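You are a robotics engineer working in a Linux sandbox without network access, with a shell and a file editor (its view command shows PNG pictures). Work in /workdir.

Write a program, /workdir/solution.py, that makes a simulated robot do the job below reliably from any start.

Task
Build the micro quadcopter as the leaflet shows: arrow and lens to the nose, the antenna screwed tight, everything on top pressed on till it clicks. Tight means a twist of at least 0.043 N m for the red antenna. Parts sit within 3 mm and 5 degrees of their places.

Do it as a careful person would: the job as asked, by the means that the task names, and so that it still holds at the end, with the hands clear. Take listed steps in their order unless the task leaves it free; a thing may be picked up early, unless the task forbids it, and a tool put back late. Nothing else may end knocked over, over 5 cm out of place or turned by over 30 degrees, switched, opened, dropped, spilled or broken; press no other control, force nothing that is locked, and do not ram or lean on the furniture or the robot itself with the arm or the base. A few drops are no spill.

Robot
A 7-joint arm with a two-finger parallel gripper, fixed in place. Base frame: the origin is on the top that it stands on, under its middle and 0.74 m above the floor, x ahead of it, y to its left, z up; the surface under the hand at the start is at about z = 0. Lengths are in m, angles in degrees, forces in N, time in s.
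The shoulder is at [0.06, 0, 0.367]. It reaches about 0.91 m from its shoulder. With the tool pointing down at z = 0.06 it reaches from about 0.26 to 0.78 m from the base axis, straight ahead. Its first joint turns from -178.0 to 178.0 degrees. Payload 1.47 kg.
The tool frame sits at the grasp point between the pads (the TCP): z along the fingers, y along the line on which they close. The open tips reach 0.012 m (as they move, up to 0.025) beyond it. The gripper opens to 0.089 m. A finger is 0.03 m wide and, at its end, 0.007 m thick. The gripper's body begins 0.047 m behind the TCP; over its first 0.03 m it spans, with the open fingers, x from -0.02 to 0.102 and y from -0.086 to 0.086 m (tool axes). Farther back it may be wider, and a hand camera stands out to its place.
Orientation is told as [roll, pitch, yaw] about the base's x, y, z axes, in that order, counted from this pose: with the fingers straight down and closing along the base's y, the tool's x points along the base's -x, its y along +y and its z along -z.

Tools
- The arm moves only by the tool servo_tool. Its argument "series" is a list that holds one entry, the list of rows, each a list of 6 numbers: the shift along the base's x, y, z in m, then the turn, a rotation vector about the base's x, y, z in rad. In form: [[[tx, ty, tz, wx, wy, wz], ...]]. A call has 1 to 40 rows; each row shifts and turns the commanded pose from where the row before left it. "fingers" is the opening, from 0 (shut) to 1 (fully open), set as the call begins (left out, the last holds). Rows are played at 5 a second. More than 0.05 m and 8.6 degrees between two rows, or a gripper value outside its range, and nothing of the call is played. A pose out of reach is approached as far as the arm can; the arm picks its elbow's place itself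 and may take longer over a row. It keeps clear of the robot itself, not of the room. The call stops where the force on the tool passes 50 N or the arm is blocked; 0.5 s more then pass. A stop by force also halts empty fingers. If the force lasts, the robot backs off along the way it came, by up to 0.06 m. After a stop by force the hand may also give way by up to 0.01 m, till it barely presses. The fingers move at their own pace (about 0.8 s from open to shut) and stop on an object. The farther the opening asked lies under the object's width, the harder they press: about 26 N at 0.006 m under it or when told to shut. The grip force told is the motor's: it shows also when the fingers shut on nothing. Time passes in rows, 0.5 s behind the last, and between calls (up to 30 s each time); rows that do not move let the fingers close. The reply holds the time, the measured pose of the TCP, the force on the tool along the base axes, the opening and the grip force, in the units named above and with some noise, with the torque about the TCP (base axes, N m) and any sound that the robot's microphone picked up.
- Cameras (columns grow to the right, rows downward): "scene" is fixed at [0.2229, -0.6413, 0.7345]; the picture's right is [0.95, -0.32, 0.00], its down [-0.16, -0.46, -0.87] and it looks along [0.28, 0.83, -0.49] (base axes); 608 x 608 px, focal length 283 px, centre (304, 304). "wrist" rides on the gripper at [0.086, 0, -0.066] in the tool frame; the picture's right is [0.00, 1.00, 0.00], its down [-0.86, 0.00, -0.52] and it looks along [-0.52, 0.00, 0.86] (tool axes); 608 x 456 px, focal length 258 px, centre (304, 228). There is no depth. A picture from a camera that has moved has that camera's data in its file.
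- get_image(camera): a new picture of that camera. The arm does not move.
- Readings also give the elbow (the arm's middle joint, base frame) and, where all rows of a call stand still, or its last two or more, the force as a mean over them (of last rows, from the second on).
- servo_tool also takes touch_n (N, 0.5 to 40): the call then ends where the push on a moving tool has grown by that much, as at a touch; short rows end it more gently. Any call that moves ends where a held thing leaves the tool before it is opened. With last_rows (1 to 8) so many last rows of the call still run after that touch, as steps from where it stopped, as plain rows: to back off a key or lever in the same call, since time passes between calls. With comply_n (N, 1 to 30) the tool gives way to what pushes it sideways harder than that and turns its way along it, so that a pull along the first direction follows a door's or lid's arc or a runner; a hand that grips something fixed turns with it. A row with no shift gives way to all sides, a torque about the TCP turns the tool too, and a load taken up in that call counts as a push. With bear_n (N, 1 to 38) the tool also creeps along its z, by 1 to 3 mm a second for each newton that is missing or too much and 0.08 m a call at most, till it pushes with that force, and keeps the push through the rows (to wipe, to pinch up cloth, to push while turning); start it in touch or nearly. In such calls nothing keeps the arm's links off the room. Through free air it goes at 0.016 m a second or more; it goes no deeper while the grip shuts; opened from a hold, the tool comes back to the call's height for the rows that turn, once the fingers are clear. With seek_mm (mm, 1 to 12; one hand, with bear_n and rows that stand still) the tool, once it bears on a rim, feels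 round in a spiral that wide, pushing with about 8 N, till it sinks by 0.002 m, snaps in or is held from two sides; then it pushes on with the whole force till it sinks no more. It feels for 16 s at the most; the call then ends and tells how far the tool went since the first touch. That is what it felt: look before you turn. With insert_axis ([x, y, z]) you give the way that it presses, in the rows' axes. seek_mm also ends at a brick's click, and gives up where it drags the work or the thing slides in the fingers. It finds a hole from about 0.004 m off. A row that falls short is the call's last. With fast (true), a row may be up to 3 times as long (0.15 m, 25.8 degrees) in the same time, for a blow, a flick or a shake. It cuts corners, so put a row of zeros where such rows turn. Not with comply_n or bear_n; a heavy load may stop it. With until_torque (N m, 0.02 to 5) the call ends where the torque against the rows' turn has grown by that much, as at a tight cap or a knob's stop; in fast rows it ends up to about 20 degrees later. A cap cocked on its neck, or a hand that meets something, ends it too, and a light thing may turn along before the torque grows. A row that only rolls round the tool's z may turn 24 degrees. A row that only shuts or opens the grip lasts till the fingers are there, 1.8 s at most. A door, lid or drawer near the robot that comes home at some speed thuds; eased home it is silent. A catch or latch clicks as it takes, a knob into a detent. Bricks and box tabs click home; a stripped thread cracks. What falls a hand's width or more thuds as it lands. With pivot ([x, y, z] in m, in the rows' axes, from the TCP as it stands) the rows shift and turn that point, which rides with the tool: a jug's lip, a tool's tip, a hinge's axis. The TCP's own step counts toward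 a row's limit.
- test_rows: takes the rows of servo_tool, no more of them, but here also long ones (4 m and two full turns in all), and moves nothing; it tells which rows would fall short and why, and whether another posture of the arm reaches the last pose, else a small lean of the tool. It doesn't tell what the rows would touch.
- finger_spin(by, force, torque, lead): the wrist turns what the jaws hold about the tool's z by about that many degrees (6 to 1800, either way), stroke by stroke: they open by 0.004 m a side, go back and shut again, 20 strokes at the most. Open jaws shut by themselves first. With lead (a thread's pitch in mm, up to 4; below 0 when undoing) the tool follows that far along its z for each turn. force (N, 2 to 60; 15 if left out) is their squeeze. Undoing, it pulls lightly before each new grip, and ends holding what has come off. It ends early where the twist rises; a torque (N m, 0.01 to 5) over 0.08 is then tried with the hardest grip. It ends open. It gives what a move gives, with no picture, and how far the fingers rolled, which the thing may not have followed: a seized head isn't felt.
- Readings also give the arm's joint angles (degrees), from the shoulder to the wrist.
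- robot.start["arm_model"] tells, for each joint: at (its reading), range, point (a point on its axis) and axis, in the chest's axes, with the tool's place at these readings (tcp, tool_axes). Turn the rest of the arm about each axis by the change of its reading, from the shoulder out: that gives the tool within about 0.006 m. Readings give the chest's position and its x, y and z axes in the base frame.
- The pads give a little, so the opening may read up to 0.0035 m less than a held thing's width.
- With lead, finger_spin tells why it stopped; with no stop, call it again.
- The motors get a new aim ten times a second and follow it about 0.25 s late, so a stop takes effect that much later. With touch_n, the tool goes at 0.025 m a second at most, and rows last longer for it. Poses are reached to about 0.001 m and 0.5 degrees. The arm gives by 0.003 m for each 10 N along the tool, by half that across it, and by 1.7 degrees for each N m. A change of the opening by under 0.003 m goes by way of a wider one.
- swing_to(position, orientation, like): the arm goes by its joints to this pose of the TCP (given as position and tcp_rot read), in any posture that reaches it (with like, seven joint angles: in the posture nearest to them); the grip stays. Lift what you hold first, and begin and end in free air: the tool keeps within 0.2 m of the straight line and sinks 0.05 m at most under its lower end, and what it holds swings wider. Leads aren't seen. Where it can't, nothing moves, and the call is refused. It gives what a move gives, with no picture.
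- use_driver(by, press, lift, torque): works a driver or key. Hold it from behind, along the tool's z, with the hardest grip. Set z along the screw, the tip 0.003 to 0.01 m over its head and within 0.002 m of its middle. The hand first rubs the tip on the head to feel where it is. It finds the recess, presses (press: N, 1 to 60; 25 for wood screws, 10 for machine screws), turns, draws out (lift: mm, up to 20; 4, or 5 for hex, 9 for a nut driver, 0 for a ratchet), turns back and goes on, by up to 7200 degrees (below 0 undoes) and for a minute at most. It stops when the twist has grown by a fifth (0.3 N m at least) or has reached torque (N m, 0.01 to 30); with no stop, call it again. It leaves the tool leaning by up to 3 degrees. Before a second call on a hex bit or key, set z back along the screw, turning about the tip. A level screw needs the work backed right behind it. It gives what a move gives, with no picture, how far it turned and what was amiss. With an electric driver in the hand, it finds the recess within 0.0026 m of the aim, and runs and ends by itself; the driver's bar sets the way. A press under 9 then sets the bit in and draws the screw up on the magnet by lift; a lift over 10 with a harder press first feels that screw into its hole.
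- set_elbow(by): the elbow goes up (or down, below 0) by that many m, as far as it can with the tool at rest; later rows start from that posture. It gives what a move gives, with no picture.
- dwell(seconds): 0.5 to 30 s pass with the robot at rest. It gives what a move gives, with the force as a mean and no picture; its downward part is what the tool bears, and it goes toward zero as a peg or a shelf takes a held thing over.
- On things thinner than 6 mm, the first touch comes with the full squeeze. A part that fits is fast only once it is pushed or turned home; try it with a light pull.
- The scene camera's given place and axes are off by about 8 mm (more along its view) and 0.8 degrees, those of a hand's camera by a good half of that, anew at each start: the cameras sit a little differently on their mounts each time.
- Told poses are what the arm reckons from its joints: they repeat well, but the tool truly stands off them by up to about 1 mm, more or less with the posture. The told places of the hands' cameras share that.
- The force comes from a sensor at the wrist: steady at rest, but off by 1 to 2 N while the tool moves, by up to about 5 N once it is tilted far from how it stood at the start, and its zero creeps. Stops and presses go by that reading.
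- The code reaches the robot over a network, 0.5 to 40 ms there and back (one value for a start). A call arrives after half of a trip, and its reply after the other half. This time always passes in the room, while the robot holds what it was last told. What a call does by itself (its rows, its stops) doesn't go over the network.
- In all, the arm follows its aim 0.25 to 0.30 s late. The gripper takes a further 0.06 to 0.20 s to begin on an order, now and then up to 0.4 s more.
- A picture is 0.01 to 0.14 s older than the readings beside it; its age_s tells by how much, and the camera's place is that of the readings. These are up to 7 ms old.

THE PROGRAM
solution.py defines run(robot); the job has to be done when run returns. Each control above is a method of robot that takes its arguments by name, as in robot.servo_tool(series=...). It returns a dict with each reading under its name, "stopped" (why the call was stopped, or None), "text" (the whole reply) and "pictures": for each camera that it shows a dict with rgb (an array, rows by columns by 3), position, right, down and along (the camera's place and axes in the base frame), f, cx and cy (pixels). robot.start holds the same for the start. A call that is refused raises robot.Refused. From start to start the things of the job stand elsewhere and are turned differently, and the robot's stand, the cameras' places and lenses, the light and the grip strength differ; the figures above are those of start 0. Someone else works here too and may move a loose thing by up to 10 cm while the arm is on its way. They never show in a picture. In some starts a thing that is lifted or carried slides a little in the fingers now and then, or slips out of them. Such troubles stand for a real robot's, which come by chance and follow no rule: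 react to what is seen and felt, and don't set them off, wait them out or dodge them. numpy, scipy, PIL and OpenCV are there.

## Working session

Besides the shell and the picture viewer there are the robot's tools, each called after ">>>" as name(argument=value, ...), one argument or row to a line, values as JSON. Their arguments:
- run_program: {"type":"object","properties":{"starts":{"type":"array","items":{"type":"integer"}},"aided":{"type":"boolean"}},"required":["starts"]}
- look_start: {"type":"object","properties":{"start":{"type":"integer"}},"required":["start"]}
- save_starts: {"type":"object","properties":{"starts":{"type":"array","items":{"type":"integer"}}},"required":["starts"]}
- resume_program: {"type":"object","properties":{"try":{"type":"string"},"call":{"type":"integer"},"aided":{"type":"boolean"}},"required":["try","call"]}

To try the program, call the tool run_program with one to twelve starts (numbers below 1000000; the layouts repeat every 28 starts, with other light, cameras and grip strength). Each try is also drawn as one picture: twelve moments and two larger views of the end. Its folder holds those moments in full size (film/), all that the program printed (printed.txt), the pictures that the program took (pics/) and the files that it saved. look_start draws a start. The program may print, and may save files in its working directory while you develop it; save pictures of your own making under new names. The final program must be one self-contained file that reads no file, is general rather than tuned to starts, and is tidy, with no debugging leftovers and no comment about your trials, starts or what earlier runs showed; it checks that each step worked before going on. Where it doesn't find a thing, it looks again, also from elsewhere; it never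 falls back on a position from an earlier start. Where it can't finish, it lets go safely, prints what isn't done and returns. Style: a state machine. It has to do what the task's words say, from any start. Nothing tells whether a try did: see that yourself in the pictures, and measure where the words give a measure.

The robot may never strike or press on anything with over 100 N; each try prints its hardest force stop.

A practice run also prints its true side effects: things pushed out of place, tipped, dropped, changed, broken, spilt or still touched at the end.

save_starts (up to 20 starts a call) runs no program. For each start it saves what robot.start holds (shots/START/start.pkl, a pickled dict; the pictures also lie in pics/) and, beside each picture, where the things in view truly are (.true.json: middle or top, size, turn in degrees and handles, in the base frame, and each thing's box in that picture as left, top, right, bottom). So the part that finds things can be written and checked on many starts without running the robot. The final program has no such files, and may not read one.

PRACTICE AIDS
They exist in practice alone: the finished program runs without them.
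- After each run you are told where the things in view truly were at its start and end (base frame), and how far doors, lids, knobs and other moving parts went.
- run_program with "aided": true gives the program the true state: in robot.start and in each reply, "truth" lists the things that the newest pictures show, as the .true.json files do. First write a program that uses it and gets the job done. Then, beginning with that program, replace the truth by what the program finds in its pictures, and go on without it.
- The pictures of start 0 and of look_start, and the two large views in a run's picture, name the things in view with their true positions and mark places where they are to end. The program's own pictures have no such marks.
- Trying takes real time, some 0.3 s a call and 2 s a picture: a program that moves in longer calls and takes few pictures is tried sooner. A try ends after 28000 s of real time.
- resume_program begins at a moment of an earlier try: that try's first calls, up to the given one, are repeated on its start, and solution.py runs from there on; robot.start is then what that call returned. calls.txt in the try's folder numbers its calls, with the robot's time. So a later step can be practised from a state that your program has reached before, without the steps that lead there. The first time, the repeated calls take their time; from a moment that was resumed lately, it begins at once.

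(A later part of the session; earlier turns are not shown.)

View /workdir/tmp/m.png

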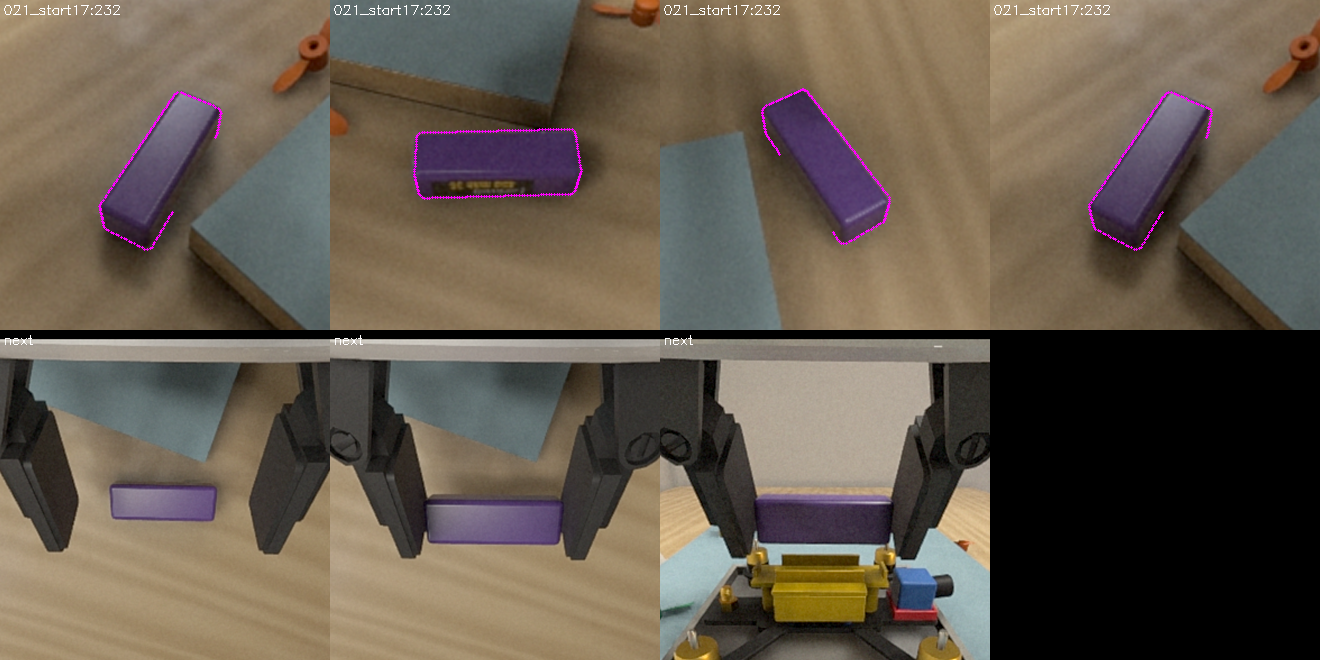

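```bash
cd /workdir && wc -l src/*.py && cat src/a_geometry.py src/b_models.py
```

```text
   312 src/a_geometry.py
    69 src/b_models.py
   256 src/c_vision.py
    96 src/d_search.py
   156 src/e_arm.py
   116 src/f_parts.py
   306 src/g_room.py
   291 src/h_planner.py
   448 src/i_builder.py
  2050 total
"""Builds the micro quadcopter.

The wrist camera finds the frame and the parts by fitting solid models to its pictures. A planner
picks grips that clear the surroundings, and sets a part down to grip it anew where no single grip
takes it to its seat. A state machine takes the parts in the leaflet's order and checks every step.

Poses are 4x4 matrices. Lengths are in m and angles in degrees; only the models are drawn in mm.
"""
from contextlib import suppress
from dataclasses import dataclass, field, replace
from enum import Enum, auto
from functools import cached_property, lru_cache, partial
from itertools import chain, islice, product

import cv2
import numpy as np
from scipy.spatial import ConvexHull, KDTree
from scipy.spatial.transform import Rotation

cv2.setNumThreads(1)


# ---------------------------------------------------------------------------------------- geometry

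MM = 0.001
X, Y, Z = np.eye(3)
norm = np.linalg.norm


def unit(v):
    v = np.asarray(v, float)
    return v / np.maximum(norm(v, axis=-1, keepdims=True), 1e-12)


def pose(rotation=np.eye(3), position=(0, 0, 0)):
    rotation, position = np.asarray(rotation), np.asarray(position)
    result = np.zeros(np.broadcast_shapes(rotation.shape[:-2], position.shape[:-1]) + (4, 4))
    result[..., :3, :3], result[..., :3, 3], result[..., 3, 3] = rotation, position, 1
    return result


def shift(offset):
    return pose(position=offset)


def turn(axis, degrees):
    return pose(Rotation.from_rotvec(np.multiply.outer(np.radians(degrees), axis)).as_matrix())


def inverse(p):
    return np.linalg.inv(p)


def transform(p, points):
    return np.asarray(points) @ np.swapaxes(p[..., :3, :3], -1, -2) + p[..., None, :3, 3]


def origin(p):
    return p[..., :3, 3]


def difference(a, b):
    """The shift and the rotation vector (rad) that take pose a to pose b."""
    spin = Rotation.from_matrix(b[..., :3, :3] @ np.swapaxes(a[..., :3, :3], -1, -2))
    return np.concatenate([origin(b) - origin(a), spin.as_rotvec()], axis=-1)


def advance(p, step):
    """Undoes difference()."""
    spin = Rotation.from_rotvec(step[..., 3:]).as_matrix()
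    return pose(spin @ p[..., :3, :3], origin(p) + step[..., :3])


def apart(a, b):
    step = difference(a, b)
    return norm(step[..., :3], axis=-1), np.degrees(norm(step[..., 3:], axis=-1))


def angle_between(a, b):
    return np.degrees(np.arccos(np.clip((unit(a) * unit(b)).sum(-1), -1, 1)))


def align(a, b):
    """The smallest rotation that takes direction a to direction b."""
    axis = np.cross(a, b)
    if norm(axis) < 1e-9:
        axis = np.cross(a, [0.6, 0.8, 0] if abs(a[2]) > 0.5 else Z)
    return turn(unit(axis), angle_between(a, b))


def directions(count):
    """Unit vectors spread evenly over the sphere."""
    k = np.arange(count)
    height = 1 - (2 * k + 1) / count
    ring, around = np.sqrt(1 - height ** 2), k * np.pi * (3 - np.sqrt(5))
    return np.c_[ring * np.cos(around), ring * np.sin(around), height]


def grid(*axes):
    return np.stack(np.meshgrid(*axes, indexing='ij'), -1).reshape(-1, len(axes))


def ramp(value, low, high):
    return np.clip((value - low) / (high - low), 0, 1)


def box_distance(points, low, high):
    """Signed distance from points to an axis-parallel box."""
    beyond = np.maximum(np.asarray(low) - points, points - np.asarray(high))
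    return norm(np.maximum(beyond, 0), axis=-1) + np.minimum(beyond.max(-1), 0)


# ----------------------------------------------------------------------------------------- colours

CHROMA = {'yellow': (.54, .54), 'orange': (.69, .24), 'red': (.69, 0), 'purple': (0, -.35),
          'blue': (-.36, -.29), 'green': (-.44, .34), 'circuit': (-.13, .19), 'white': (.05, .04),
          'board': (-.14, 0), 'wood': (.29, .19)}
COLOURS = [*CHROMA, 'black', 'label', 'shaded']   # the last is white that takes a tint from around it
NOTHING = -1


@lru_cache
def colour_table():
    """For each colour and each coarse RGB value, how far that value is of this colour (0 to 1)."""
    rgb = grid(*[np.arange(2, 256, 4, dtype=np.float32)] * 3)
    red, green, blue = rgb.T
    level = rgb.max(1)
    chroma = np.c_[red - (green + blue) / 2, .866 * (green - blue)] / (level[:, None] + 10)
    table = []
    for name, own in CHROMA.items():
        share = np.ones(len(rgb))
        for rival, other in CHROMA.items():
            if rival != name and (name, rival) not in (('green', 'circuit'), ('blue', 'board')):
                way = np.subtract(own, other)
                share = np.minimum(share, (chroma - other) @ way / (way @ way))
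        if name == 'blue':
            share = np.minimum(share, -chroma[:, 1] / .26)
        table.append(ramp(share, .1, .7) * (ramp(level, 35, 65) if name == 'white' else 1))
    warmth, cast = chroma[:, 0], abs(chroma[:, 1] - .04 - chroma[:, 0] / 2)
    shaded = ramp(warmth, -.1, -.03) * ramp(warmth, .28, .2) * ramp(cast, .14, .07) * ramp(level, 22, 38)
    return np.array(table + [ramp(level, 85, 50), ramp(chroma[:, 1], -.13, -.04), shaded], np.float32)


def likeness(rgb, colour):
    index = np.clip(rgb, 0, 255).astype(np.int32) >> 2
    return colour_table()[colour, (index[..., 0] << 12) + (index[..., 1] << 6) + index[..., 2]]


# ------------------------------------------------------------------------------------------ solids

def prism(outline, z0, z1):
    return np.array([(x, y, z) for z in (z0, z1) for x, y in outline], float)


def box(x0, x1, y0, y1, z0, z1):
    return prism([(x0, y0), (x1, y0), (x1, y1), (x0, y1)], z0, z1)


def circle(radius, sides):
    around = np.arange(sides) * 2 * np.pi / sides
    return np.c_[np.cos(around), np.sin(around)] * radius * 2 / (1 + np.cos(np.pi / sides))


def lathe(profile, at=(0, 0), sides=16):
    return np.array([(x, y, z) for radius, z in profile for x, y in circle(radius, sides) + at])


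def cylinder(radius, z0, z1, at=(0, 0), sides=16):
    return lathe([(radius, z0), (radius, z1)], at, sides)


def tube(inner, outer, z0, z1, sides):
    a, b = circle(inner, sides), circle(outer, sides)
    return [prism([a[k - 1], a[k], b[k - 1], b[k]], z0, z1) for k in range(sides)]


def plate(half_x, half_y, corner, z0, z1):
    centres = grid([corner - half_x, half_x - corner], [corner - half_y, half_y - corner])
    return prism([c + p for c in centres for p in circle(corner, 12)], z0, z1)


def bevelled(half_x, half_y, height, bevel):
    return np.vstack([box(i - half_x, half_x - i, j - half_y, half_y - j, k, height - k)
                      for i, j, k in bevel * (1 - np.eye(3))])


def mirrored(solid, axis=X):
    return [solid, solid * (1 - 2 * axis)]


def painted(colour, *solids):
    return [(colour, solid) for solid in solids]


class Shape:
    """A body made of coloured convex solids, each given by its corners in mm."""
    SIGHTS = directions(150)
    SKETCH = 64

    def __init__(self, solids):
        self.colours = np.array([COLOURS.index(colour) for colour, _ in solids] + [NOTHING])
        self.hulls = [ConvexHull(corners * MM) for _, corners in solids]
        self.corners = np.vstack([hull.points[hull.vertices] for hull in self.hulls])
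        self.middle = (self.corners.min(0) + self.corners.max(0)) / 2
        self.radius = norm(self.corners - self.middle, axis=1).max()
        faces = [hull.equations[np.unique(hull.equations.round(6), axis=0, return_index=True)[1]]
                 for hull in self.hulls]
        self.planes = np.vstack(faces).astype(np.float32)
        self.first_plane = np.cumsum([0] + [len(f) for f in faces[:-1]])
        self.sketches = {}

    def distance(self, points):
        """A lower bound of each point's distance from the body, below zero inside it."""
        heights = self.planes[:, :3] @ points.T.astype(np.float32) + self.planes[:, 3:]
        return np.maximum.reduceat(heights, self.first_plane).min(0)

    def cast(self, eye, rays):
        """The solid that each ray meets first (-1 for none), and after how many ray lengths."""
        slope = rays.astype(np.float32) @ self.planes[:, :3].T
        height = (self.planes[:, :3] @ eye + self.planes[:, 3]).astype(np.float32)
        reach = -height / np.where(slope == 0, 1e-12, slope)
        enter = np.maximum.reduceat(np.where(slope < 0, reach, -1), self.first_plane, axis=1)
        leave = np.minimum.reduceat(np.where(slope < 0, np.inf, reach), self.first_plane, axis=1)
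        enter = np.where((enter < leave) & (enter > 0), enter, np.inf)
        depth = enter.min(1)
        return np.where(np.isfinite(depth), enter.argmin(1), -1), depth

    @cached_property
    def edges(self):
        """Points along all edges, shuffled: place, direction, both face normals and the solid."""
        rows, chance = [], np.random.default_rng(0)
        for index, hull in enumerate(self.hulls):
            face, corner = np.nonzero(hull.neighbors > np.arange(len(hull.simplices))[:, None])
            a, b = (hull.points[hull.simplices[face, (corner + k) % 3]] for k in (1, 2))
            left, right = hull.equations[face, :3], hull.equations[hull.neighbors[face, corner], :3]
            count = (norm(b - a, axis=1) / MM + chance.random(len(a))).astype(int)
            count[((left * right).sum(1) > .9999) | (self.colours[index] == COLOURS.index('label'))] = 0
            k = np.repeat(np.arange(len(a)), count)
            along = (np.arange(len(k)) - (np.cumsum(count) - count)[k] + .5) / count[k]
            rows.append(np.c_[a[k] + along[:, None] * (b - a)[k], unit(b - a)[k], left[k], right[k],
                              np.full(len(k), index)])
        rows = chance.permutation(np.vstack(rows))
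        return (*np.split(rows[:, :12], 4, axis=1), rows[:, 12].astype(int))

    @cached_property
    def surface(self):
        """Points on the outer faces, shuffled: place, normal and the solid."""
        rows, chance = [], np.random.default_rng(0)
        for index, hull in enumerate(self.hulls):
            a, b, c = np.swapaxes(hull.points[hull.simplices], 0, 1)
            area = norm(np.cross(b - a, c - a), axis=1)
            k = chance.choice(len(a), int(hull.area / (1.5 * MM) ** 2) + 1, p=area / area.sum())
            u, v = np.sort(chance.random((2, len(k), 1)), axis=0)
            rows.append(np.c_[a[k] * u + b[k] * (v - u) + c[k] * (1 - v), hull.equations[k, :3],
                              np.full(len(k), index)])
        rows = chance.permutation(np.vstack(rows))
        rows = rows[self.distance(rows[:, :3] + rows[:, 3:6] * .05 * MM) > 0]
        return rows[:, :3], rows[:, 3:6], rows[:, 6].astype(int)

    @cached_property
    def cloud(self):
        """Points that cover the body about 2.5 mm apart, to test it against other bodies."""
        points = np.vstack([self.corners, self.edges[0], self.surface[0]])
        return points[np.unique((points / (2.5 * MM)).round(), axis=0, return_index=True)[1]]

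    def patch(self, colour):
        place, _, solid = self.surface
        return place[self.colours[solid] == COLOURS.index(colour)]

    def balanced(self, solids, count):
        """Picks among points on the given solids so that small patches of colour are not lost."""
        colours = self.colours[solids]
        rank = np.zeros(len(colours))
        for colour in np.unique(colours):
            total = (colours == colour).sum()
            rank[colours == colour] = np.arange(total) / np.sqrt(total)
        return np.argsort(rank)[:count]

    def outline(self, eye, count):
        """Edges seen from eye. A row: place, normal across the sight, colours inside and outside."""
        place, direction, left, right, solid = self.edges
        rays = place - eye
        facing = ((left * rays).sum(1) < 0).astype(int) + ((right * rays).sum(1) < 0)
        crease = (facing == 2) & ((left * right).sum(1) < .3)
        k = np.nonzero(((facing == 1) | crease) & (abs((direction * unit(rays)).sum(1)) < .95))[0]
        k = k[self.balanced(solid[k], 3 * count)]
        normal = unit(np.cross(direction[k], rays[k]))
        normal *= np.where((normal * (left[k] + right[k])).sum(1) < 0, -1, 1)[:, None]
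        probes = rays[k] + np.multiply.outer([-.15 * MM, -.7 * MM, .7 * MM], normal)
        hit, depth = (a.reshape(3, -1) for a in self.cast(eye, probes.reshape(-1, 3)))
        inside, outside = self.colours[solid[k]], self.colours[hit[2]]
        stepped = (depth[2] - 1) * norm(rays[k], axis=1) > 3 * MM
        shown = np.where(crease[k], hit[2] == solid[k], (inside != outside) | stepped)
        shown &= (hit[0] == solid[k]) & (self.colours[hit[1]] == inside)
        return np.c_[place[k], normal, inside, outside][shown][:count]

    def patches(self, eye, count):
        """Surface seen from eye. A row: place and colour."""
        place, normal, solid = self.surface
        k = np.nonzero((normal * unit(eye - place)).sum(1) > np.modf(place.sum(1) * 1e5)[0] ** 2)[0]
        k = k[self.balanced(solid[k], 2 * count)]
        k = k[self.cast(eye, place[k] - eye)[0] == solid[k]][:count]
        return np.c_[place[k], self.colours[solid[k]]]

    def sketch(self, eyes):
        """Outlines and patches for many eyes at once, from the nearest of a fixed set of sights."""
        nearest = ((eyes - self.middle) @ self.SIGHTS.T).argmax(1)
        for k in set(nearest) - set(self.sketches):
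            eye = self.middle + .18 * self.SIGHTS[k]
            self.sketches[k] = [np.resize(rows, (self.SKETCH, rows.shape[1])).astype(np.float32)
                                for rows in (self.outline(eye, self.SKETCH), self.patches(eye, self.SKETCH))]
        return [np.array(rows) for rows in zip(*[self.sketches[k] for k in nearest])]


# ------------------------------------------------------------------------------------------ models
# A part's origin is the middle of its underside. The frame's nose is at -y, its tail at +y.

MOTORS = grid([-50, 50], [-42, 42])


def jig_shape():
    """The rim of the frame's nest, and the pin on the board."""
    return painted('black', *mirrored(box(63.5, 68, -65, 65, 0, 8)), *mirrored(box(-68, 68, 60.5, 65, 0, 8), Y),
                   cylinder(4, -8, 0, (-123, 112)))


def frame_shape(zp=11.1, tp=2.5, zg=17.4, zm=25.3, bx=17.9, by=30.4, tx=11.9, ty=58, cx=11.1, cl=10.2, cy=-46.4, cw=1.2, cz=15.8, aw=3.7, ax=8, ay=12.2, rp=10.3, rm=6.7, sy=47, sr=3, sz=22.1, hr=3.9, hz=17.5, rs=1.2, zs=32.2):
    solids = painted('black', plate(bx, by, 5, zp - tp, zp), plate(tx, ty, 4, zp - tp, zp))
    for motor in MOTORS:
        root = np.sign(motor) * (ax, ay)
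        side = unit(motor - root)[::-1] * (aw, -aw)
        arm = prism([root + side, root - side, motor - side, motor + side], zp - tp, zp)
        solids += painted('black', arm, cylinder(rp, zp - tp, zp, motor), cylinder(rm, 0, zg, motor))
        solids += painted('yellow', cylinder(rm, zg, zm, motor))
        solids += painted('white', cylinder(rs, zm, zs, motor, 6),
                          cylinder(.8, zp, 20.6, np.sign(motor) * 12.75, 6))
    walls = mirrored(box(cx - cw, cx, -cl, cl, zp, cz)) + mirrored(box(-cx, cx, cl - cw, cl, zp, cz), Y)
    solids += painted('red', *[wall + cy * Y for wall in walls])
    solids += painted('white', *mirrored(cylinder(2, zp, 24, (0, 24.5), 8), Y))
    solids += painted('yellow', cylinder(sr, hz, sz, (0, sy), 12), cylinder(hr, zp, hz, (0, sy), 12))
    return solids


def controller_shape(h=16.3, z0=3, z1=5, g=12.8, gr=3, gz=7.3, c=7.9, cz=13.6, tb=6.5, ty=5.3, ta=7.5, k0=11.6, k1=15.8, ky=3.8, kz=7.9):
    grommets = [cylinder(gr, 0, gz, at, 12) for at in grid([-g, g], [-g, g])]
    arrow = prism([(-tb, ty), (tb, ty), (0, -ta)], cz, cz + .2)
    return (painted('circuit', plate(h, h, 3, z0, z1)) + painted('blue', *grommets)
            + painted('black', box(-c, c, -c, c, z1, cz))
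            + painted('white', arrow, *mirrored(box(k0, k1, -ky, ky, z1, kz))))


def camera_shape(h=9.3, hy=8.3, z=19.2, b=0.7, r=5.4, l=18.2, lz=12.3):
    lens = cylinder(r, -l, -hy, (0, lz))[:, [0, 2, 1]]
    return painted('blue', bevelled(h, hy, z, b)) + painted('black', lens)


def cover_shape(hx=19.2, hy=20.5, z0=17.8, z1=19.5, tx=10.9, ty=31.4, s0=17.8, sy=19.8, sz=4.1, r=4.4, py=24.6, r0=9.2, r1=10.9, ry=20, rz=25.2, e0=29.8, e1=31.4, ex=5.7, ez=23.2):
    return painted('yellow', box(-hx, hx, -hy, hy, z0, z1), box(-tx, tx, -ty, ty, z0, z1),
                   *mirrored(box(s0, hx, -sy, sy, sz, z0)), *mirrored(box(r0, r1, -ry, ry, z1, rz)),
                   *mirrored(cylinder(r, 0, z0, (0, py), 12), Y), *mirrored(box(-ex, ex, e0, e1, z1, ez), Y))


def battery_shape(hx=8.3, hy=28.6, z=19.2, b=1.3, lx=5.4, l0=-13, l1=22.8):
    return painted('purple', bevelled(hx, hy, z, b)) + painted('label', box(-lx, lx, l0, l1, z, z + .1))


def antenna_shape(r=8.7, z0=41.1, z1=59.2, b=0.9, sr=1.6, nr=5, nz=8.5, cr=3.6, cz=11):
    return (painted('red', lathe([(r - b, z0), (r, z0 + b), (r, z1 - b), (r - b, z1)]))
            + painted('black', cylinder(sr, cz, z0, sides=8))
            + painted('yellow', cylinder(nr, 0, nz, sides=12), cylinder(cr, nz, cz, sides=12)))


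def duct_shape(r1=29, r0=26.8, z=21.8, h0=7.8, h1=10.6, hz=5.8, sw=1.3, sz=2.4):
    spokes = transform(turn(Z, [0, 120, 240]), box(-sw, sw, h1 - .5, r0 + .5, 0, sz))
    return painted('shaded', *tube(r0, r1, 0, z, 24), *tube(h0, h1, 0, hz, 12), *spokes)


def propeller_shape(colour='orange', hand=1, r=5.7, z=12.5, z1=11.2, r1=3.9, bc=15, bl=9.6, bw=4.8, bz=3.6, pitch=23):
    blade = transform(turn(X, hand * pitch), prism(circle(1, 16) * (bl, bw), -.3, .3)) + (bc, 0, bz)
    return (painted(colour, lathe([(r, 0), (r, z1), (r1, z)]), blade, blade * (-1, -1, 1))
            + painted('black', cylinder(1.8, -.1, 0, sides=8)))
```

```bash
cd /workdir && cat src/c_vision.py
```

```text
# -------------------------------------------------------------------------------------------- hand

FULL_OPENING = 0.0889
FINGERS_DOWN = pose(np.diag([-1., 1, -1]))


def fingertip(opening):
    """How far the fingertips reach beyond the TCP."""
    return np.sqrt(.055 ** 2 - (opening / 2 - .009) ** 2) - .03004


def finger_solids(opening):
    pad, tip = opening / MM / 2, fingertip(opening) / MM
    sections = [(15, pad, pad + 7, tip), (15, pad, pad + 12, tip - 38), (17, pad + 2, pad + 35, tip - 56),
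                (19, 12, 72, -100)]
    slices = [box(-x, x, inner, outer, z - .1, z) for x, inner, outer, z in sections]
    return [solid for pair in zip(slices, slices[1:]) for solid in mirrored(np.vstack(pair), Y)]


@lru_cache(maxsize=None)
def hand_model(opening_mm):
    """The hand as a shape in the tool's frame, and points along its edges."""
    camera = prism([(39, -60), (96, -60), (111, -80), (111, -128), (39, -128)], -51, 51)[:, [0, 2, 1]]
    knuckle = box(-21, 21, 45, 79 + opening_mm / 8, -100, min(opening_mm / 2 - 80, -45))
    shape = Shape(painted('black', *finger_solids(opening_mm * MM), *mirrored(knuckle, Y), camera,
                          box(-43, 43, -64, 64, -170, -72)))
    place, *_, solid = shape.edges
    return shape, np.vstack([shape.corners, place[solid < 2][::2], place[solid >= 2][::12]])


def hand(opening):
    return hand_model(round(opening / MM))


# ------------------------------------------------------------------------------------------ vision

class View:
    """One wrist picture, with its colours evened out. Its camera stands at tool @ mount."""

    def __init__(self, picture, tool, opening, mount, gains=1):
        self.tool, self.opening, self.mount = tool, opening, mount
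        self.focal, self.centre = picture['f'], np.array([picture['cx'], picture['cy']])
        rgb = picture['rgb'] * np.float32(gains)
        self.rgb = rgb * np.float32(125 / np.median(rgb[:len(rgb) * 2 // 3:4, ::4].max(-1)))

    @property
    def camera(self):
        return self.tool @ self.mount

    def pixels(self, local):
        return self.centre + self.focal * local[..., :2] / np.maximum(local[..., 2:], .01)

    def project(self, points):
        return self.pixels(transform(inverse(self.camera), points))

    def rays(self, pixels):
        local = np.concatenate([(pixels - self.centre) / self.focal, np.ones_like(pixels[..., :1])], -1)
        return unit(local @ self.camera[:3, :3].T)

    def sample(self, pixels, image=None, method=cv2.INTER_LINEAR):
        image = self.rgb if image is None else image
        at = (pixels - .5).astype(np.float32).reshape(-1, pixels.shape[-2], 2)
        values = [cv2.remap(image, at[k:k + 30000], None, method) for k in range(0, len(at), 30000)]
        return np.concatenate(values).reshape(pixels.shape[:-1] + image.shape[2:])

    @cached_property
    def free(self):
        """1 where the picture shows the room, 0 where it may show the hand."""
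        mask = np.zeros(self.rgb.shape[:2], np.uint8)
        mask[3:int(self.centre[1] + .62 * self.focal), 3:-3] = 1
        for solid in finger_solids(self.opening):
            corners = self.pixels(transform(inverse(self.mount), solid * MM))
            cv2.fillConvexPoly(mask, cv2.convexHull(corners.astype(np.int32)), 0)
        return cv2.erode(mask, np.ones((5, 5))).astype(np.float32)

    def shows(self, points):
        return self.sample(self.project(points), self.free) > .5


@dataclass
class Sight:
    """A view of a body, with the bodies that may hide it. The body's pose is sought in the given frame."""
    view: View
    hiding: list = field(default_factory=list)
    in_hand: bool = False
    frame: np.ndarray = field(default_factory=pose)

    @property
    def camera(self):
        return inverse(self.frame) @ self.view.camera

    def features(self, shape, poses, exact):
        """The outline and the patches of the shape at each pose, and the poses from the camera."""
        local = inverse(self.camera) @ poses
        eyes = origin(inverse(local))
        if not exact:
            return *shape.sketch(eyes), local
        count = 500 if shape.radius > .05 else 220
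        return shape.outline(eyes[0], count)[None], shape.patches(eyes[0], 150)[None], local

    def seen(self, points, exact):
        """Which of these points (camera frame) nothing known stands in front of."""
        pixels = self.view.pixels(points)
        seen = self.view.sample(pixels, self.view.free) > .5
        if self.in_hand:
            between_fingers = abs(transform(self.view.mount, points)[..., 1]) < self.view.opening / 2 + 2.5 * MM
            seen |= between_fingers & (abs(pixels - self.view.centre) < self.view.centre - 4).all(-1)
        for shape, at in self.hiding if exact else []:
            camera = inverse(at) @ self.camera
            rays = points[0] @ camera[:3, :3].T
            near = norm(np.cross(unit(rays), shape.middle - origin(camera)), axis=1) < shape.radius
            if near.any():
                seen[0, near] &= shape.cast(origin(camera), rays[near])[1] > .995
        return seen

    def match(self, outline, local, reach, exact):
        """Looks across each model edge for the picture's edge, up to reach pixels either way.

        Returns the points in the camera frame, the gradient of their pixel offsets, the offsets
        found, the strength of each edge (0 to 1) and which points are in sight.
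        """
        view = self.view
        points = transform(local, outline[..., :3])
        across = unit((outline[..., 3:6] @ np.swapaxes(local[:, :3, :3], 1, 2))[..., :2])
        step = max(reach / 6, .5 if exact else .75)
        gap = max(1, round(1.5 / step))
        half = int(np.ceil(reach / step))
        offsets = np.arange(-half - gap, half + gap + 1) * step
        lines = view.pixels(points)[..., None, :] + offsets[:, None] * across[..., None, :]
        if exact:
            along = across[..., None, ::-1] * (1, -1)
            rgb = sum(view.sample(lines + k * along, method=cv2.INTER_CUBIC) for k in (-1, 0, 1)) / 3
        else:
            rgb = view.sample(lines)
        inside = outline[..., 6:7].astype(int)
        own = likeness(rgb, inside)
        before, after = own[..., :-2 * gap], own[..., 2 * gap:]
        alike = outline[..., 7:8] == inside
        colour = np.where(alike, .8 * np.minimum(before, after), before * (1 - .7 * after))
        pale = (inside == COLOURS.index('white')) | (inside == COLOURS.index('shaded'))
        colour = np.where(pale, .3 + .7 * np.maximum(colour, .6 * before), colour)
        span = max(1, round(.9 / step))
        change = np.roll(rgb, -span, -2) - np.roll(rgb, span, -2)
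        change = np.sqrt(np.einsum('...i,...i', change, change))[..., gap:-gap]
        offsets = offsets[gap:-gap]
        strength = colour * change / (change + 14) * 1.25
        best = (strength * np.exp(-.5 * (offsets / reach) ** 2)).argmax(-1)[..., None]
        for _ in range(2 if exact else 0):
            best = np.clip(best, 1, 2 * half - 1)
            best = best - 1 + np.take_along_axis(change, best + [-1, 0, 1], -1).argmax(-1)[..., None]
        best = np.clip(best, 1, 2 * half - 1)
        a, b, c = np.moveaxis(np.take_along_axis(change, best + [-1, 0, 1], -1), -1, 0)
        found = offsets[best[..., 0]] + step * np.clip((c - a) / np.maximum(4 * b - 2 * a - 2 * c, 1e-3), -1, 1)
        slant = -(across * points[..., :2]).sum(-1, keepdims=True) / points[..., 2:]
        gradient = np.concatenate([across, slant], -1) * view.focal / points[..., 2:]
        strength = np.minimum(np.take_along_axis(strength, best, -1)[..., 0], 1)
        return points, gradient, found, strength, self.seen(points, exact)


# How far a fit may stray from its guess: along x, y, z (m) and about them (rad).
LOOSE = (.02, .02, .02, 1, 1, 1)
FLAT = (.02, .02, 1e-5, 1e-4, 1e-4, 1)
LEVEL = (.02, .02, .01, .02, .02, 1)
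STILL = (.0006, .0006, .0006, .02, .012, .1)
SLIDING = (.0006, .0006, .005, .02, .012, .1)
SWINGING = (.0006, .0006, .005, .02, .5, .3)


def robust_step(jacobian, offsets, weights, reach, drift, sigma):
    """The step that best explains the edge offsets, given the drift so far from a prior guess."""
    stiffness, step = 1 / np.square(sigma), np.zeros_like(drift)
    for spread in (reach, reach / 2, reach / 4):
        residual = offsets - np.einsum('nki,ni->nk', jacobian, step)
        weighted = np.swapaxes(jacobian * (weights / (1 + (residual / spread) ** 2))[..., None], 1, 2)
        step = np.linalg.solve(weighted @ jacobian + np.diag(stiffness),
                               weighted @ offsets[..., None] - (stiffness * drift)[..., None])[..., 0]
    return step


def pose_jacobian(camera, points, gradient, pivots):
    gradient = gradient @ camera[:3, :3].T
    return np.concatenate([gradient, np.cross(transform(camera, points) - pivots[:, None], gradient)], -1)


def refine(shape, sights, poses, reaches, sigma=LOOSE, exact=False):
    """Draws each of the poses toward the edges in the pictures; an exact fit takes a single pose."""
    start = poses = poses @ shift(shape.middle)
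    for reach in reaches:
        rows = []
        for sight in sights:
            outline, _, local = sight.features(shape, poses @ shift(-shape.middle), exact)
            points, gradient, found, strength, seen = sight.match(outline, local, reach, exact)
            weights = strength * seen * 150 / max(outline.shape[1], 1) / reach
            rows.append((pose_jacobian(sight.camera, points, gradient, origin(poses)), found, weights))
        rows = [np.concatenate(column, 1) for column in zip(*rows)]
        poses = advance(poses, robust_step(*rows, reach, difference(start, poses), sigma))
    return poses @ shift(-shape.middle)


def agreement(shape, sights, poses, exact=False):
    """How well the pictures bear out each pose, from 0 to 1."""
    total, weight = 0, 1e-6
    for sight in sights:
        outline, patches, local = sight.features(shape, poses, exact)
        _, _, found, strength, seen = sight.match(outline, local, 2, exact)
        edges = (strength * np.exp(-.5 * (found / (.8 if exact else 1.1)) ** 2) * seen).sum(1)
        points = transform(local, patches[..., :3])
        shown = sight.seen(points, exact)
        colours = likeness(sight.view.sample(sight.view.pixels(points)), patches[..., 3].astype(int))
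        share = seen.mean(1)
        total += share * (.6 * edges / (seen.sum(1) + 1) + .4 * (colours * shown).sum(1) / (shown.sum(1) + 1))
        weight += share
    return total / np.maximum(weight, .5)


def polish(shape, sights, start, sigma=LOOSE, reaches=(2.5, 1.5, 1.5)):
    fitted = refine(shape, sights, start[None], reaches, sigma, exact=True)
    return fitted[0], agreement(shape, sights, fitted, exact=True)[0]


def locate(shape, sight, guess, sigma):
    """The best fit of a body that may stand a few cm beside the guess, with its score."""
    offsets = np.linspace(-.032, .032, 9)
    poses = refine(shape, [sight], shift(grid(offsets, offsets, [0])) @ guess, (8, 6, 4, 3, 2), sigma)
    poses = distinct(poses, agreement(shape, [sight], poses), 4)
    return max((polish(shape, [sight], p, sigma) for p in poses), key=lambda fit: fit[1])


def calibrate(shape, sights, start):
    """Fits the camera's mount together with the pose of a body that lies flat; returns both.

    The first rounds go by where each picture alone puts the body, the later ones by the edges.
    """
    mount = told = sights[0].view.mount
    body, alone = start, [locate(shape, sight, start, LEVEL) for sight in sights]
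    alone = [(inverse(sight.camera) @ fitted, score) for sight, (fitted, score) in zip(sights, alone)]
    for reach in (40, 20, 10, 4, 3, 2, 1.5, 1.5):
        rows = []
        for sight, (fitted, score) in zip(sights, alone):
            outline, _, local = sight.features(shape, body[None], True)
            points, gradient, found, strength, seen = sight.match(outline, local, reach, True)
            if reach > 5:
                found = (gradient * (transform(fitted, outline[..., :3]) - points)).sum(-1)
                strength = ramp(score, .3, .6)
            of_body = pose_jacobian(sight.camera, points, gradient, origin(body)[None])
            of_mount = -pose_jacobian(mount, points, gradient, origin(mount)[None])
            rows.append((np.concatenate([of_body, of_mount], -1), found, strength * seen / reach))
        rows = [np.concatenate(column, 1) for column in zip(*rows)]
        drift = np.r_[difference(start, body), difference(told, mount)][None]
        step = robust_step(*rows, reach, drift, FLAT + (.005,) * 3 + (.01,) * 3)[0]
        body, mount = advance(body, step[:6]), advance(mount, step[6:])
        for sight in sights:
            sight.view.mount = mount
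    return body, mount
```

```bash
cd /workdir && cat src/d_search.py
```

```text
def colour_centre(colour, sights, guess, radius):
    """The point near guess on which the pictures centre a patch of this colour."""
    point = guess
    disc = grid(*[np.linspace(-1, 1, 41)] * 2)
    disc = disc[norm(disc, axis=1) < 1]
    for _ in range(3):
        stiffness = np.diag([1e-3, 1e-3, .05])
        pull = stiffness @ guess
        for sight in sights:
            view, local = sight.view, transform(inverse(sight.camera), point[None])[0]
            pixels = view.pixels(local) + disc * radius * view.focal / max(local[2], .05)
            weights = likeness(view.sample(pixels), COLOURS.index(colour)) ** 2
            weights *= view.sample(pixels, view.free)
            if weights.mean() > .005:
                ray = unit(sight.camera[:3, :3] @ np.r_[weights @ pixels / weights.sum() - view.centre, view.focal])
                across = np.eye(3) - np.outer(ray, ray)
                stiffness, pull = stiffness + across, pull + across @ origin(sight.camera)
        point = np.linalg.solve(stiffness, pull)
    return point


def blending(shape, colour, sights, fitted):
    """How much of what lies just around a fitted body has the body's own colour."""
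    total, count = 0, 1
    for sight in sights:
        outline, _, local = sight.features(shape, fitted[None], True)
        outward = (outline[0, :, 3:6] * (outline[0, :, :3] - shape.middle)).sum(1)
        rim = outline[:, (outline[0, :, 7] == NOTHING) & (outward > .4 * outward.max(initial=0))]
        points = transform(local, rim[..., :3] + 3 * MM * rim[..., 3:6])
        if points.size:
            seen = sight.seen(points, True)
            alike = likeness(sight.view.sample(sight.view.pixels(points)), COLOURS.index(colour))
            total += (ramp(alike, .6, 1) * seen).sum()
            count += seen.sum()
    return total / count


def distinct(poses, scores, count, degrees=12):
    """The best of the poses, leaving out those that repeat a better one."""
    kept = []
    for k in np.argsort(-scores):
        twins = (np.einsum('nij,ij->n', poses[kept, :3, :3], poses[k, :3, :3]) > 1 + 2 * np.cos(np.radians(degrees)))
        if not (twins & (norm(origin(poses[kept]) - origin(poses[k]), axis=1) < 3 * MM)).any():
            kept.append(k)
        if len(kept) == count:
            break
    return poses[kept]


QUARTER_TURNS = pose(Rotation.create_group('O').as_matrix())


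def search(kind, sights, guess, likely, implausible):
    """Finds a part in any attitude near guess, or at one of the likely poses. Returns (pose, score) pairs."""
    shape, patch = kind.shape, kind.shape.patch(kind.colour)
    centre = patch.mean(0)
    point = colour_centre(kind.colour, sights, guess, norm(patch - centre, axis=1).max() + 6 * MM)
    tilts = np.array([align(Z, up) for up in [Z, -Z, *directions(36)]])
    poses = shift(point) @ (tilts[:, None] @ turn(Z, kind.spins)).reshape(-1, 4, 4) @ shift(-centre)
    scale = np.mean([s.view.focal / norm(origin(s.camera) - point) for s in sights])
    far = float(np.clip(.25 * shape.radius * scale, 4, 12))

    def narrow(poses, reaches, count, sigma=LOOSE):
        poses = refine(shape, sights, poses, reaches, sigma)
        return distinct(poses, agreement(shape, sights, poses) - implausible(poses), count)

    likely = narrow(likely, (far * .6, 4, 3, 2), 2, FLAT)
    poses = narrow(poses, (far, far * .7, 4), 30)
    poses = narrow(poses, (far * .6, 4, 3, 2), 6)
    twins = poses[0] @ shift(shape.middle) @ QUARTER_TURNS @ shift(-shape.middle)
    poses = narrow(np.concatenate([poses, twins]), (far * .6, 4, 3, 2), 4)
    fits = [polish(shape, sights, p) for p in [*poses, *likely]]
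    return [(p, score - implausible(p[None])[0]) for p, score in fits]


def fit_in_hand(shape, view, hold):
    """Fits a held body, which may have slid down and swung about the pads. Returns its hold and a score."""
    closing = view.tool[:3, 1]
    level = shift(origin(view.tool)) @ turn(Z, np.degrees(np.arctan2(-closing[0], closing[1])))
    sights, guess = [Sight(view, in_hand=True, frame=level)], inverse(level) @ view.tool @ hold
    middle = shift(shape.middle)
    pivot = origin(guess @ middle)
    fits = [polish(shape, sights, guess, STILL, (4, 3, 2, 1.5))]
    for sigma, swings in ((SLIDING, [0]), (SWINGING, [-25, 0, 25])):
        moves = shift(pivot - np.outer([0, .003, .007, .012], Z))[:, None] @ turn(Y, swings) @ shift(-pivot)
        poses = refine(shape, sights, moves.reshape(-1, 4, 4) @ guess, (10, 7, 5, 3), sigma)
        fits += [polish(shape, sights, p, sigma) for p in distinct(poses, agreement(shape, sights, poses), 2, 5)]

    def merit(fit):
        moved, turned = apart(guess @ middle, fit[0] @ middle)
        return fit[1] - .04 * ramp(moved, .001, .002) - .14 * ramp(turned, 1, 10)

    fitted, score = max(fits, key=merit)
    return inverse(view.tool) @ level @ fitted, score
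```

```bash
cd /workdir && cat src/e_arm.py src/f_parts.py
```

```text
# --------------------------------------------------------------------------------------------- arm

def tool_pose(reading):
    rotation = Rotation.from_euler('xyz', reading['tcp_rot'], degrees=True)
    return pose(rotation.as_matrix(), reading['position']) @ FINGERS_DOWN


def camera_pose(picture):
    rotation = Rotation.from_matrix(np.transpose([picture['right'], picture['down'], picture['along']]))
    return pose(rotation.as_matrix(), picture['position'])


class Kinematics:
    """The arm's geometry, for many postures at once."""
    # The joint ranges that keep off the stops, and off the stretched elbow and wrist: at rest, and in passing.
    EASY = np.array([[-165, 165], [-100, 105], [-60, 60], [31, 170], [-130, 130], [7, 165], [-160, 160]])
    PASSING = np.array([[-170, 170], [-105, 110], [-60, 60], [28, 174], [-140, 140], [3, 170], [-172, 172]])

    def __init__(self, start):
        model, chest = start['arm_model'], pose(np.transpose(start['chest axes']), start['chest position'])
        self.joints, self.tool = np.array(model['at']), tool_pose(start)
        self.points, self.axes = transform(chest, model['point']), unit(model['axis'] @ chest[:3, :3].T)

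    def forward(self, joints):
        """The tool's pose, and a point on each joint's axis with that axis."""
        moved, points, axes = pose(position=np.zeros((len(joints), 3))), [], []
        for point, axis, angles in zip(self.points, self.axes, (joints - self.joints).T):
            points.append(transform(moved, point[None])[:, 0])
            axes.append(moved[:, :3, :3] @ axis)
            moved = moved @ shift(point) @ turn(axis, angles) @ shift(-point)
        return moved @ self.tool, np.stack(points, 1), np.stack(axes, 1)

    def solve(self, tools, limits=EASY):
        """Joint angles for each tool pose, with the elbow up, and whether they reach it within the limits."""
        wrists = origin(tools) - .2 * tools[:, :3, 2] - self.points[0]
        joints = np.tile([0., 10, 0, 100, 0, 70, 0], (len(tools), 1))
        joints[:, 0] = np.degrees(np.arctan2(wrists[:, 1], wrists[:, 0]))
        twist = inverse(self.forward(joints)[0]) @ tools
        joints[:, 6] = np.degrees(np.arctan2(twist[:, 1, 0] - twist[:, 0, 1], twist[:, 0, 0] + twist[:, 1, 1]))
        for _ in range(16):
            reached, points, axes = self.forward(joints)
            error = difference(reached, tools) * (1, 1, 1, .3, .3, .3)
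            jacobian = np.concatenate([np.cross(axes, origin(reached)[:, None] - points), .3 * axes], -1)
            damped = np.swapaxes(jacobian, 1, 2) @ jacobian + 1e-4 * np.eye(6)
            step = np.degrees(jacobian @ np.linalg.solve(damped, error[..., None]))[..., 0]
            joints += step / np.maximum(abs(step).max(1, keepdims=True) / 25, 1)
        joints[:, 6] = (joints[:, 6] + 180) % 360 - 180
        inside = ((joints > limits[:, 0]) & (joints < limits[:, 1])).all(1)
        return joints, inside & (norm(error, axis=1) < MM)


class Arm:
    """The robot's controls in terms of poses."""

    def __init__(self, robot):
        self.robot, self.reading, self.kinematics = robot, robot.start, Kinematics(robot.start)
        self.mount = self.told_mount = inverse(self.tool) @ camera_pose(robot.start['pictures']['wrist'])
        self.gains = 1
        self.aim = self.tool    # where the rows so far have led: the measured pose without its scatter
        self.snaps = 0          # how many catches were heard taking hold
        self.pops = []          # where the tool was each time that one was heard letting go

    @property
    def tool(self):
        return tool_pose(self.reading)

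    @property
    def opening(self):
        return float(np.clip(self.reading['grip_width'], 0, FULL_OPENING))

    @property
    def force(self):
        return np.array(self.reading['force'])

    @property
    def contortion(self):
        """By how many degrees a joint has drifted from the posture that the plans reckon with."""
        return abs(self.reading['joint angles'] - self.kinematics.solve(self.tool[None])[0][0]).max()

    def listen(self, reply):
        sounds = str(reply.get('heard'))
        self.snaps += sounds.count('snap')
        self.pops += [origin(self.tool)] * sounds.count('pop')
        return reply

    def look(self):
        picture = self.listen(self.robot.get_image(camera='wrist'))['pictures']['wrist']
        tool = pose((camera_pose(picture) @ inverse(self.told_mount))[:3, :3], origin(self.tool))
        return View(picture, tool, self.opening, self.mount, self.gains)

    def balance_white(self, frame):
        """Sets the gains that give the board around the frame its usual colour."""
        self.gains = 1
        view = self.look()
        points = transform(frame, grid(np.linspace(-.25, .25, 40), np.linspace(-.11, .11, 20), [-.008]))
        rgb = view.sample(view.project(points))[view.shows(points)] + 1
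        self.gains = np.array([.85, 1, 1]) / np.median(rgb / rgb[:, 1:2], axis=0)

    @staticmethod
    def rows(poses, stride=.04):
        """The rows that lead through these poses."""
        steps = difference(poses[:-1], poses[1:])
        counts = np.maximum(norm(steps[:, :3], axis=1) / stride, np.degrees(norm(steps[:, 3:], axis=1)) / 8)
        counts = counts.astype(int) + 1
        return np.repeat(steps / counts[:, None], counts, axis=0)

    def objection(self, poses):
        """What the robot itself has against a way that begins at the tool and leads through these poses."""
        rows = difference(np.array([self.aim, *poses[:-1]]), np.array(poses))
        return self.robot.test_rows(series=[rows.tolist()]).get('would fall short')

    def play(self, rows, **options):
        """Returns why the rows were stopped, or None."""
        for first in range(0, len(rows), 40):
            self.reading = self.robot.servo_tool(series=[rows[first:first + 40].tolist()], **options)
            if self.listen(self.reading)['stopped']:
                self.aim = self.tool
                return self.reading['stopped']
        return None

    def follow(self, poses, stride=.04, **options):
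        """Moves freely through the poses. Returns why that was stopped, or None."""
        stopped = self.play(self.rows(np.array([self.aim, *poses]), stride), **options)
        if not stopped:
            off, turned = apart(poses[-1], self.tool)
            drift = difference(poses[-1], self.tool) * (.3 if off < .003 and turned < 2 else 1)
            self.aim = advance(poses[-1], drift)
        return stopped

    def urge(self, offset):
        """Shifts the aim by one short step, against something that may hold the tool back."""
        self.aim = shift(offset) @ self.aim
        self.play(np.r_[offset, 0, 0, 0][None])

    def set_opening(self, opening):
        self.play(np.zeros((1, 6)), fingers=float(np.clip(opening / FULL_OPENING, 0, 1)))

    def raise_elbow(self):
        with suppress(self.robot.Refused):
            self.reading = self.listen(self.robot.set_elbow(by=.3))
            self.aim = self.tool

    def swing(self, tool):
        joints = self.kinematics.solve(tool[None])[0][0]
        angles = Rotation.from_matrix((tool @ FINGERS_DOWN)[:3, :3]).as_euler('xyz', degrees=True)
        self.reading = self.listen(self.robot.swing_to(position=origin(tool).tolist(), orientation=angles.tolist(),
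                                                       like=joints.tolist()))
        self.aim = self.tool

    def spin(self, degrees, **options):
        """Returns why the turning was stopped, or None."""
        self.reading = self.listen(self.robot.finger_spin(by=degrees, **options))
        self.aim = self.tool
        return self.reading['stopped']


# ------------------------------------------------------------------------------------------- parts

MATCH = .4


class Pinch:
    """The ways to close the fingers along an axis on one point of a part (mm), the tips up to depth past it."""

    def __init__(self, axes, point, width, depth, cost=0.):
        self.width = width * MM
        side, sink = grid([0, -6, 6, -10, 10, -12.5, 12.5], np.unique([2, depth / 2 + 1, depth])).T
        pads = shift(np.c_[side * MM, 0 * side, sink * MM - fingertip(self.width)])
        aims = [shift(np.multiply(point, MM)) @ align(Y, axis) @ turn(Y, np.arange(0, 360, 10)) for axis in axes]
        self.tools = (np.concatenate(aims)[:, None] @ pads).reshape(-1, 4, 4)
        self.costs = np.resize(cost + .8 * (side / 12) ** 2 + .2 * (depth - sink), len(self.tools))


def level_axes(step):
    return turn(Z, np.arange(0, 360, step))[:, :3, 0]


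class Joint(Enum):
    """How a part is held on the build."""
    PINS = auto()
    CATCH = auto()
    THREAD = auto()


@dataclass(eq=False)
class Kind:
    name: str
    shape: Shape
    colour: str     # the colour to look for
    spins: range    # turns about its own z to try in a search
    symmetry: int   # how many turns about its own z leave it the same
    lead: float     # how far above its seat it first meets the build
    balance: float  # the height of its centre of mass
    rests: list     # its own directions that may point up while it lies flat
    pinches: list
    joint: Joint = Joint.CATCH
    push: float = 22  # the most that it may be pressed with (N)
    rim: float = 0    # the radius of its rim, if it is a ring

    @property
    def alike(self):
        return turn(Z, np.arange(self.symmetry) * 360 / self.symmetry)

    def in_doubt(self, fits):
        """Whether the best of the fits is weak, or has a close rival in another attitude."""
        (best, top), rivals = fits[0], fits[1:]
        return top < MATCH + .1 or any(score > top - .06 and apart(best @ self.alike, rival)[1].min() > 25
                                       for rival, score in rivals)


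@lru_cache
def leaflet_steps():
    """The leaflet's steps in order: what goes on, and its seat on the frame."""
    def propeller(colour, sense):
        return Kind(f'{colour} propeller', Shape(propeller_shape(colour, sense)), colour, range(0, 180, 30), 2,
                    .007, .0055, [Z],
                    [Pinch([Y, -Y], (0, 0, 7.5), 11.4, 4), Pinch(level_axes(60)[[1, 2, 4, 5]], (0, 0, 10.2), 11.4, 2, 2.5),
                     Pinch(level_axes(30)[[0, 1, 5, 6, 7, 11]], (0, 0, 10.4), 11.4, 2, 5),
                     Pinch([Y, -Y], (0, 0, 3.5), 11.4, 2, 1), Pinch([X, -X], (0, 0, 3.6), 49.2, 4, 3)])

    controller = Kind('flight controller', Shape(controller_shape()), 'circuit', range(0, 90, 30), 1,
                      .0096, .0062, [Z, -Z], [Pinch(level_axes(90), (0, 0, 4), 32.6, 2.5),
                                               *[Pinch([X, -X], (0, y, 4), 32.6, 2.5, 1) for y in (-9, 9)],
                                               *[Pinch([Y, -Y], (x, 0, 4), 32.6, 2.5, 1) for x in (-9, 9)]], Joint.PINS, 10)
    camera = Kind('camera', Shape(camera_shape()), 'blue', range(0, 90, 30), 1, .005, .0098, [Z, -Z, X, -X, -Y],
                  [Pinch([X, -X], (0, 0, 12), 18.6, 5), Pinch([Y, -Y], (0, -5, 12.3), 26.5, 5, 1),
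                   Pinch([Z, -Z], (0, 0, 9.6), 19.2, 5, 1)])
    cover = Kind('cover', Shape(cover_shape()), 'yellow', range(0, 180, 30), 2, .013, .015, [Z, -Z, X, -X],
                 [Pinch([X, -X], (0, 0, 15), 38.4, 8), Pinch([Y, -Y], (0, 0, 20.5), 62.8, 6, 1),
                  *[Pinch([X, -X], (0, y, 16), 38.4, 2, 1.5) for y in (-14, 14)]])
    battery = Kind('battery', Shape(battery_shape()), 'purple', range(0, 180, 30), 1, .006, .0096, [Z, -Z, X, -X],
                   [Pinch([X, -X], (0, 0, 13), 16.6, 5), Pinch([Y, -Y], (0, 0, 11), 57.2, 5, .7),
                    Pinch([Z, -Z], (0, 0, 9.6), 19.2, 5, 1)], push=5)
    antenna = Kind('antenna', Shape(antenna_shape()), 'red', range(1), 24, .007, .04, [Z],
                   [Pinch(level_axes(15), (0, 0, 50), 17.4, 7)], Joint.THREAD)
    duct = Kind('duct', Shape(duct_shape()), 'shaded', range(0, 120, 30), 3, .021, .0095, [Z, -Z],
                [Pinch(level_axes(15), (0, 0, 16), 58, 8)], rim=.028)
    orange, green = propeller('orange', 1), propeller('green', -1)
    steps = [(controller, (0, 0, 11)), (camera, (0, -46.5, 11)), (cover, (0, 0, 11)), (battery, (0, 0, 30.5)),
             (antenna, (0, 47, 16)), *[(duct, (x, y, 11)) for x, y in MOTORS],
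             *[(orange if x * y > 0 else green, (x, y, 25.3)) for x, y in MOTORS]]
    return [Step(kind, shift(np.multiply(seat, MM))) for kind, seat in steps]


@dataclass(eq=False)
class Step:
    kind: Kind
    seat: np.ndarray

    @property
    def seats(self):
        return self.seat @ self.kind.alike


@dataclass(eq=False)
class Item:
    """A part where it was last seen, with how well it matched and whether that was from near by."""
    kind: Kind
    pose: np.ndarray
    score: float = 1
    near: bool = True
    trouble: float = 0

    @property
    def centre(self):
        return origin(self.pose @ shift(self.kind.shape.middle))

    @property
    def cloud(self):
        return transform(self.pose, self.kind.shape.cloud)
```

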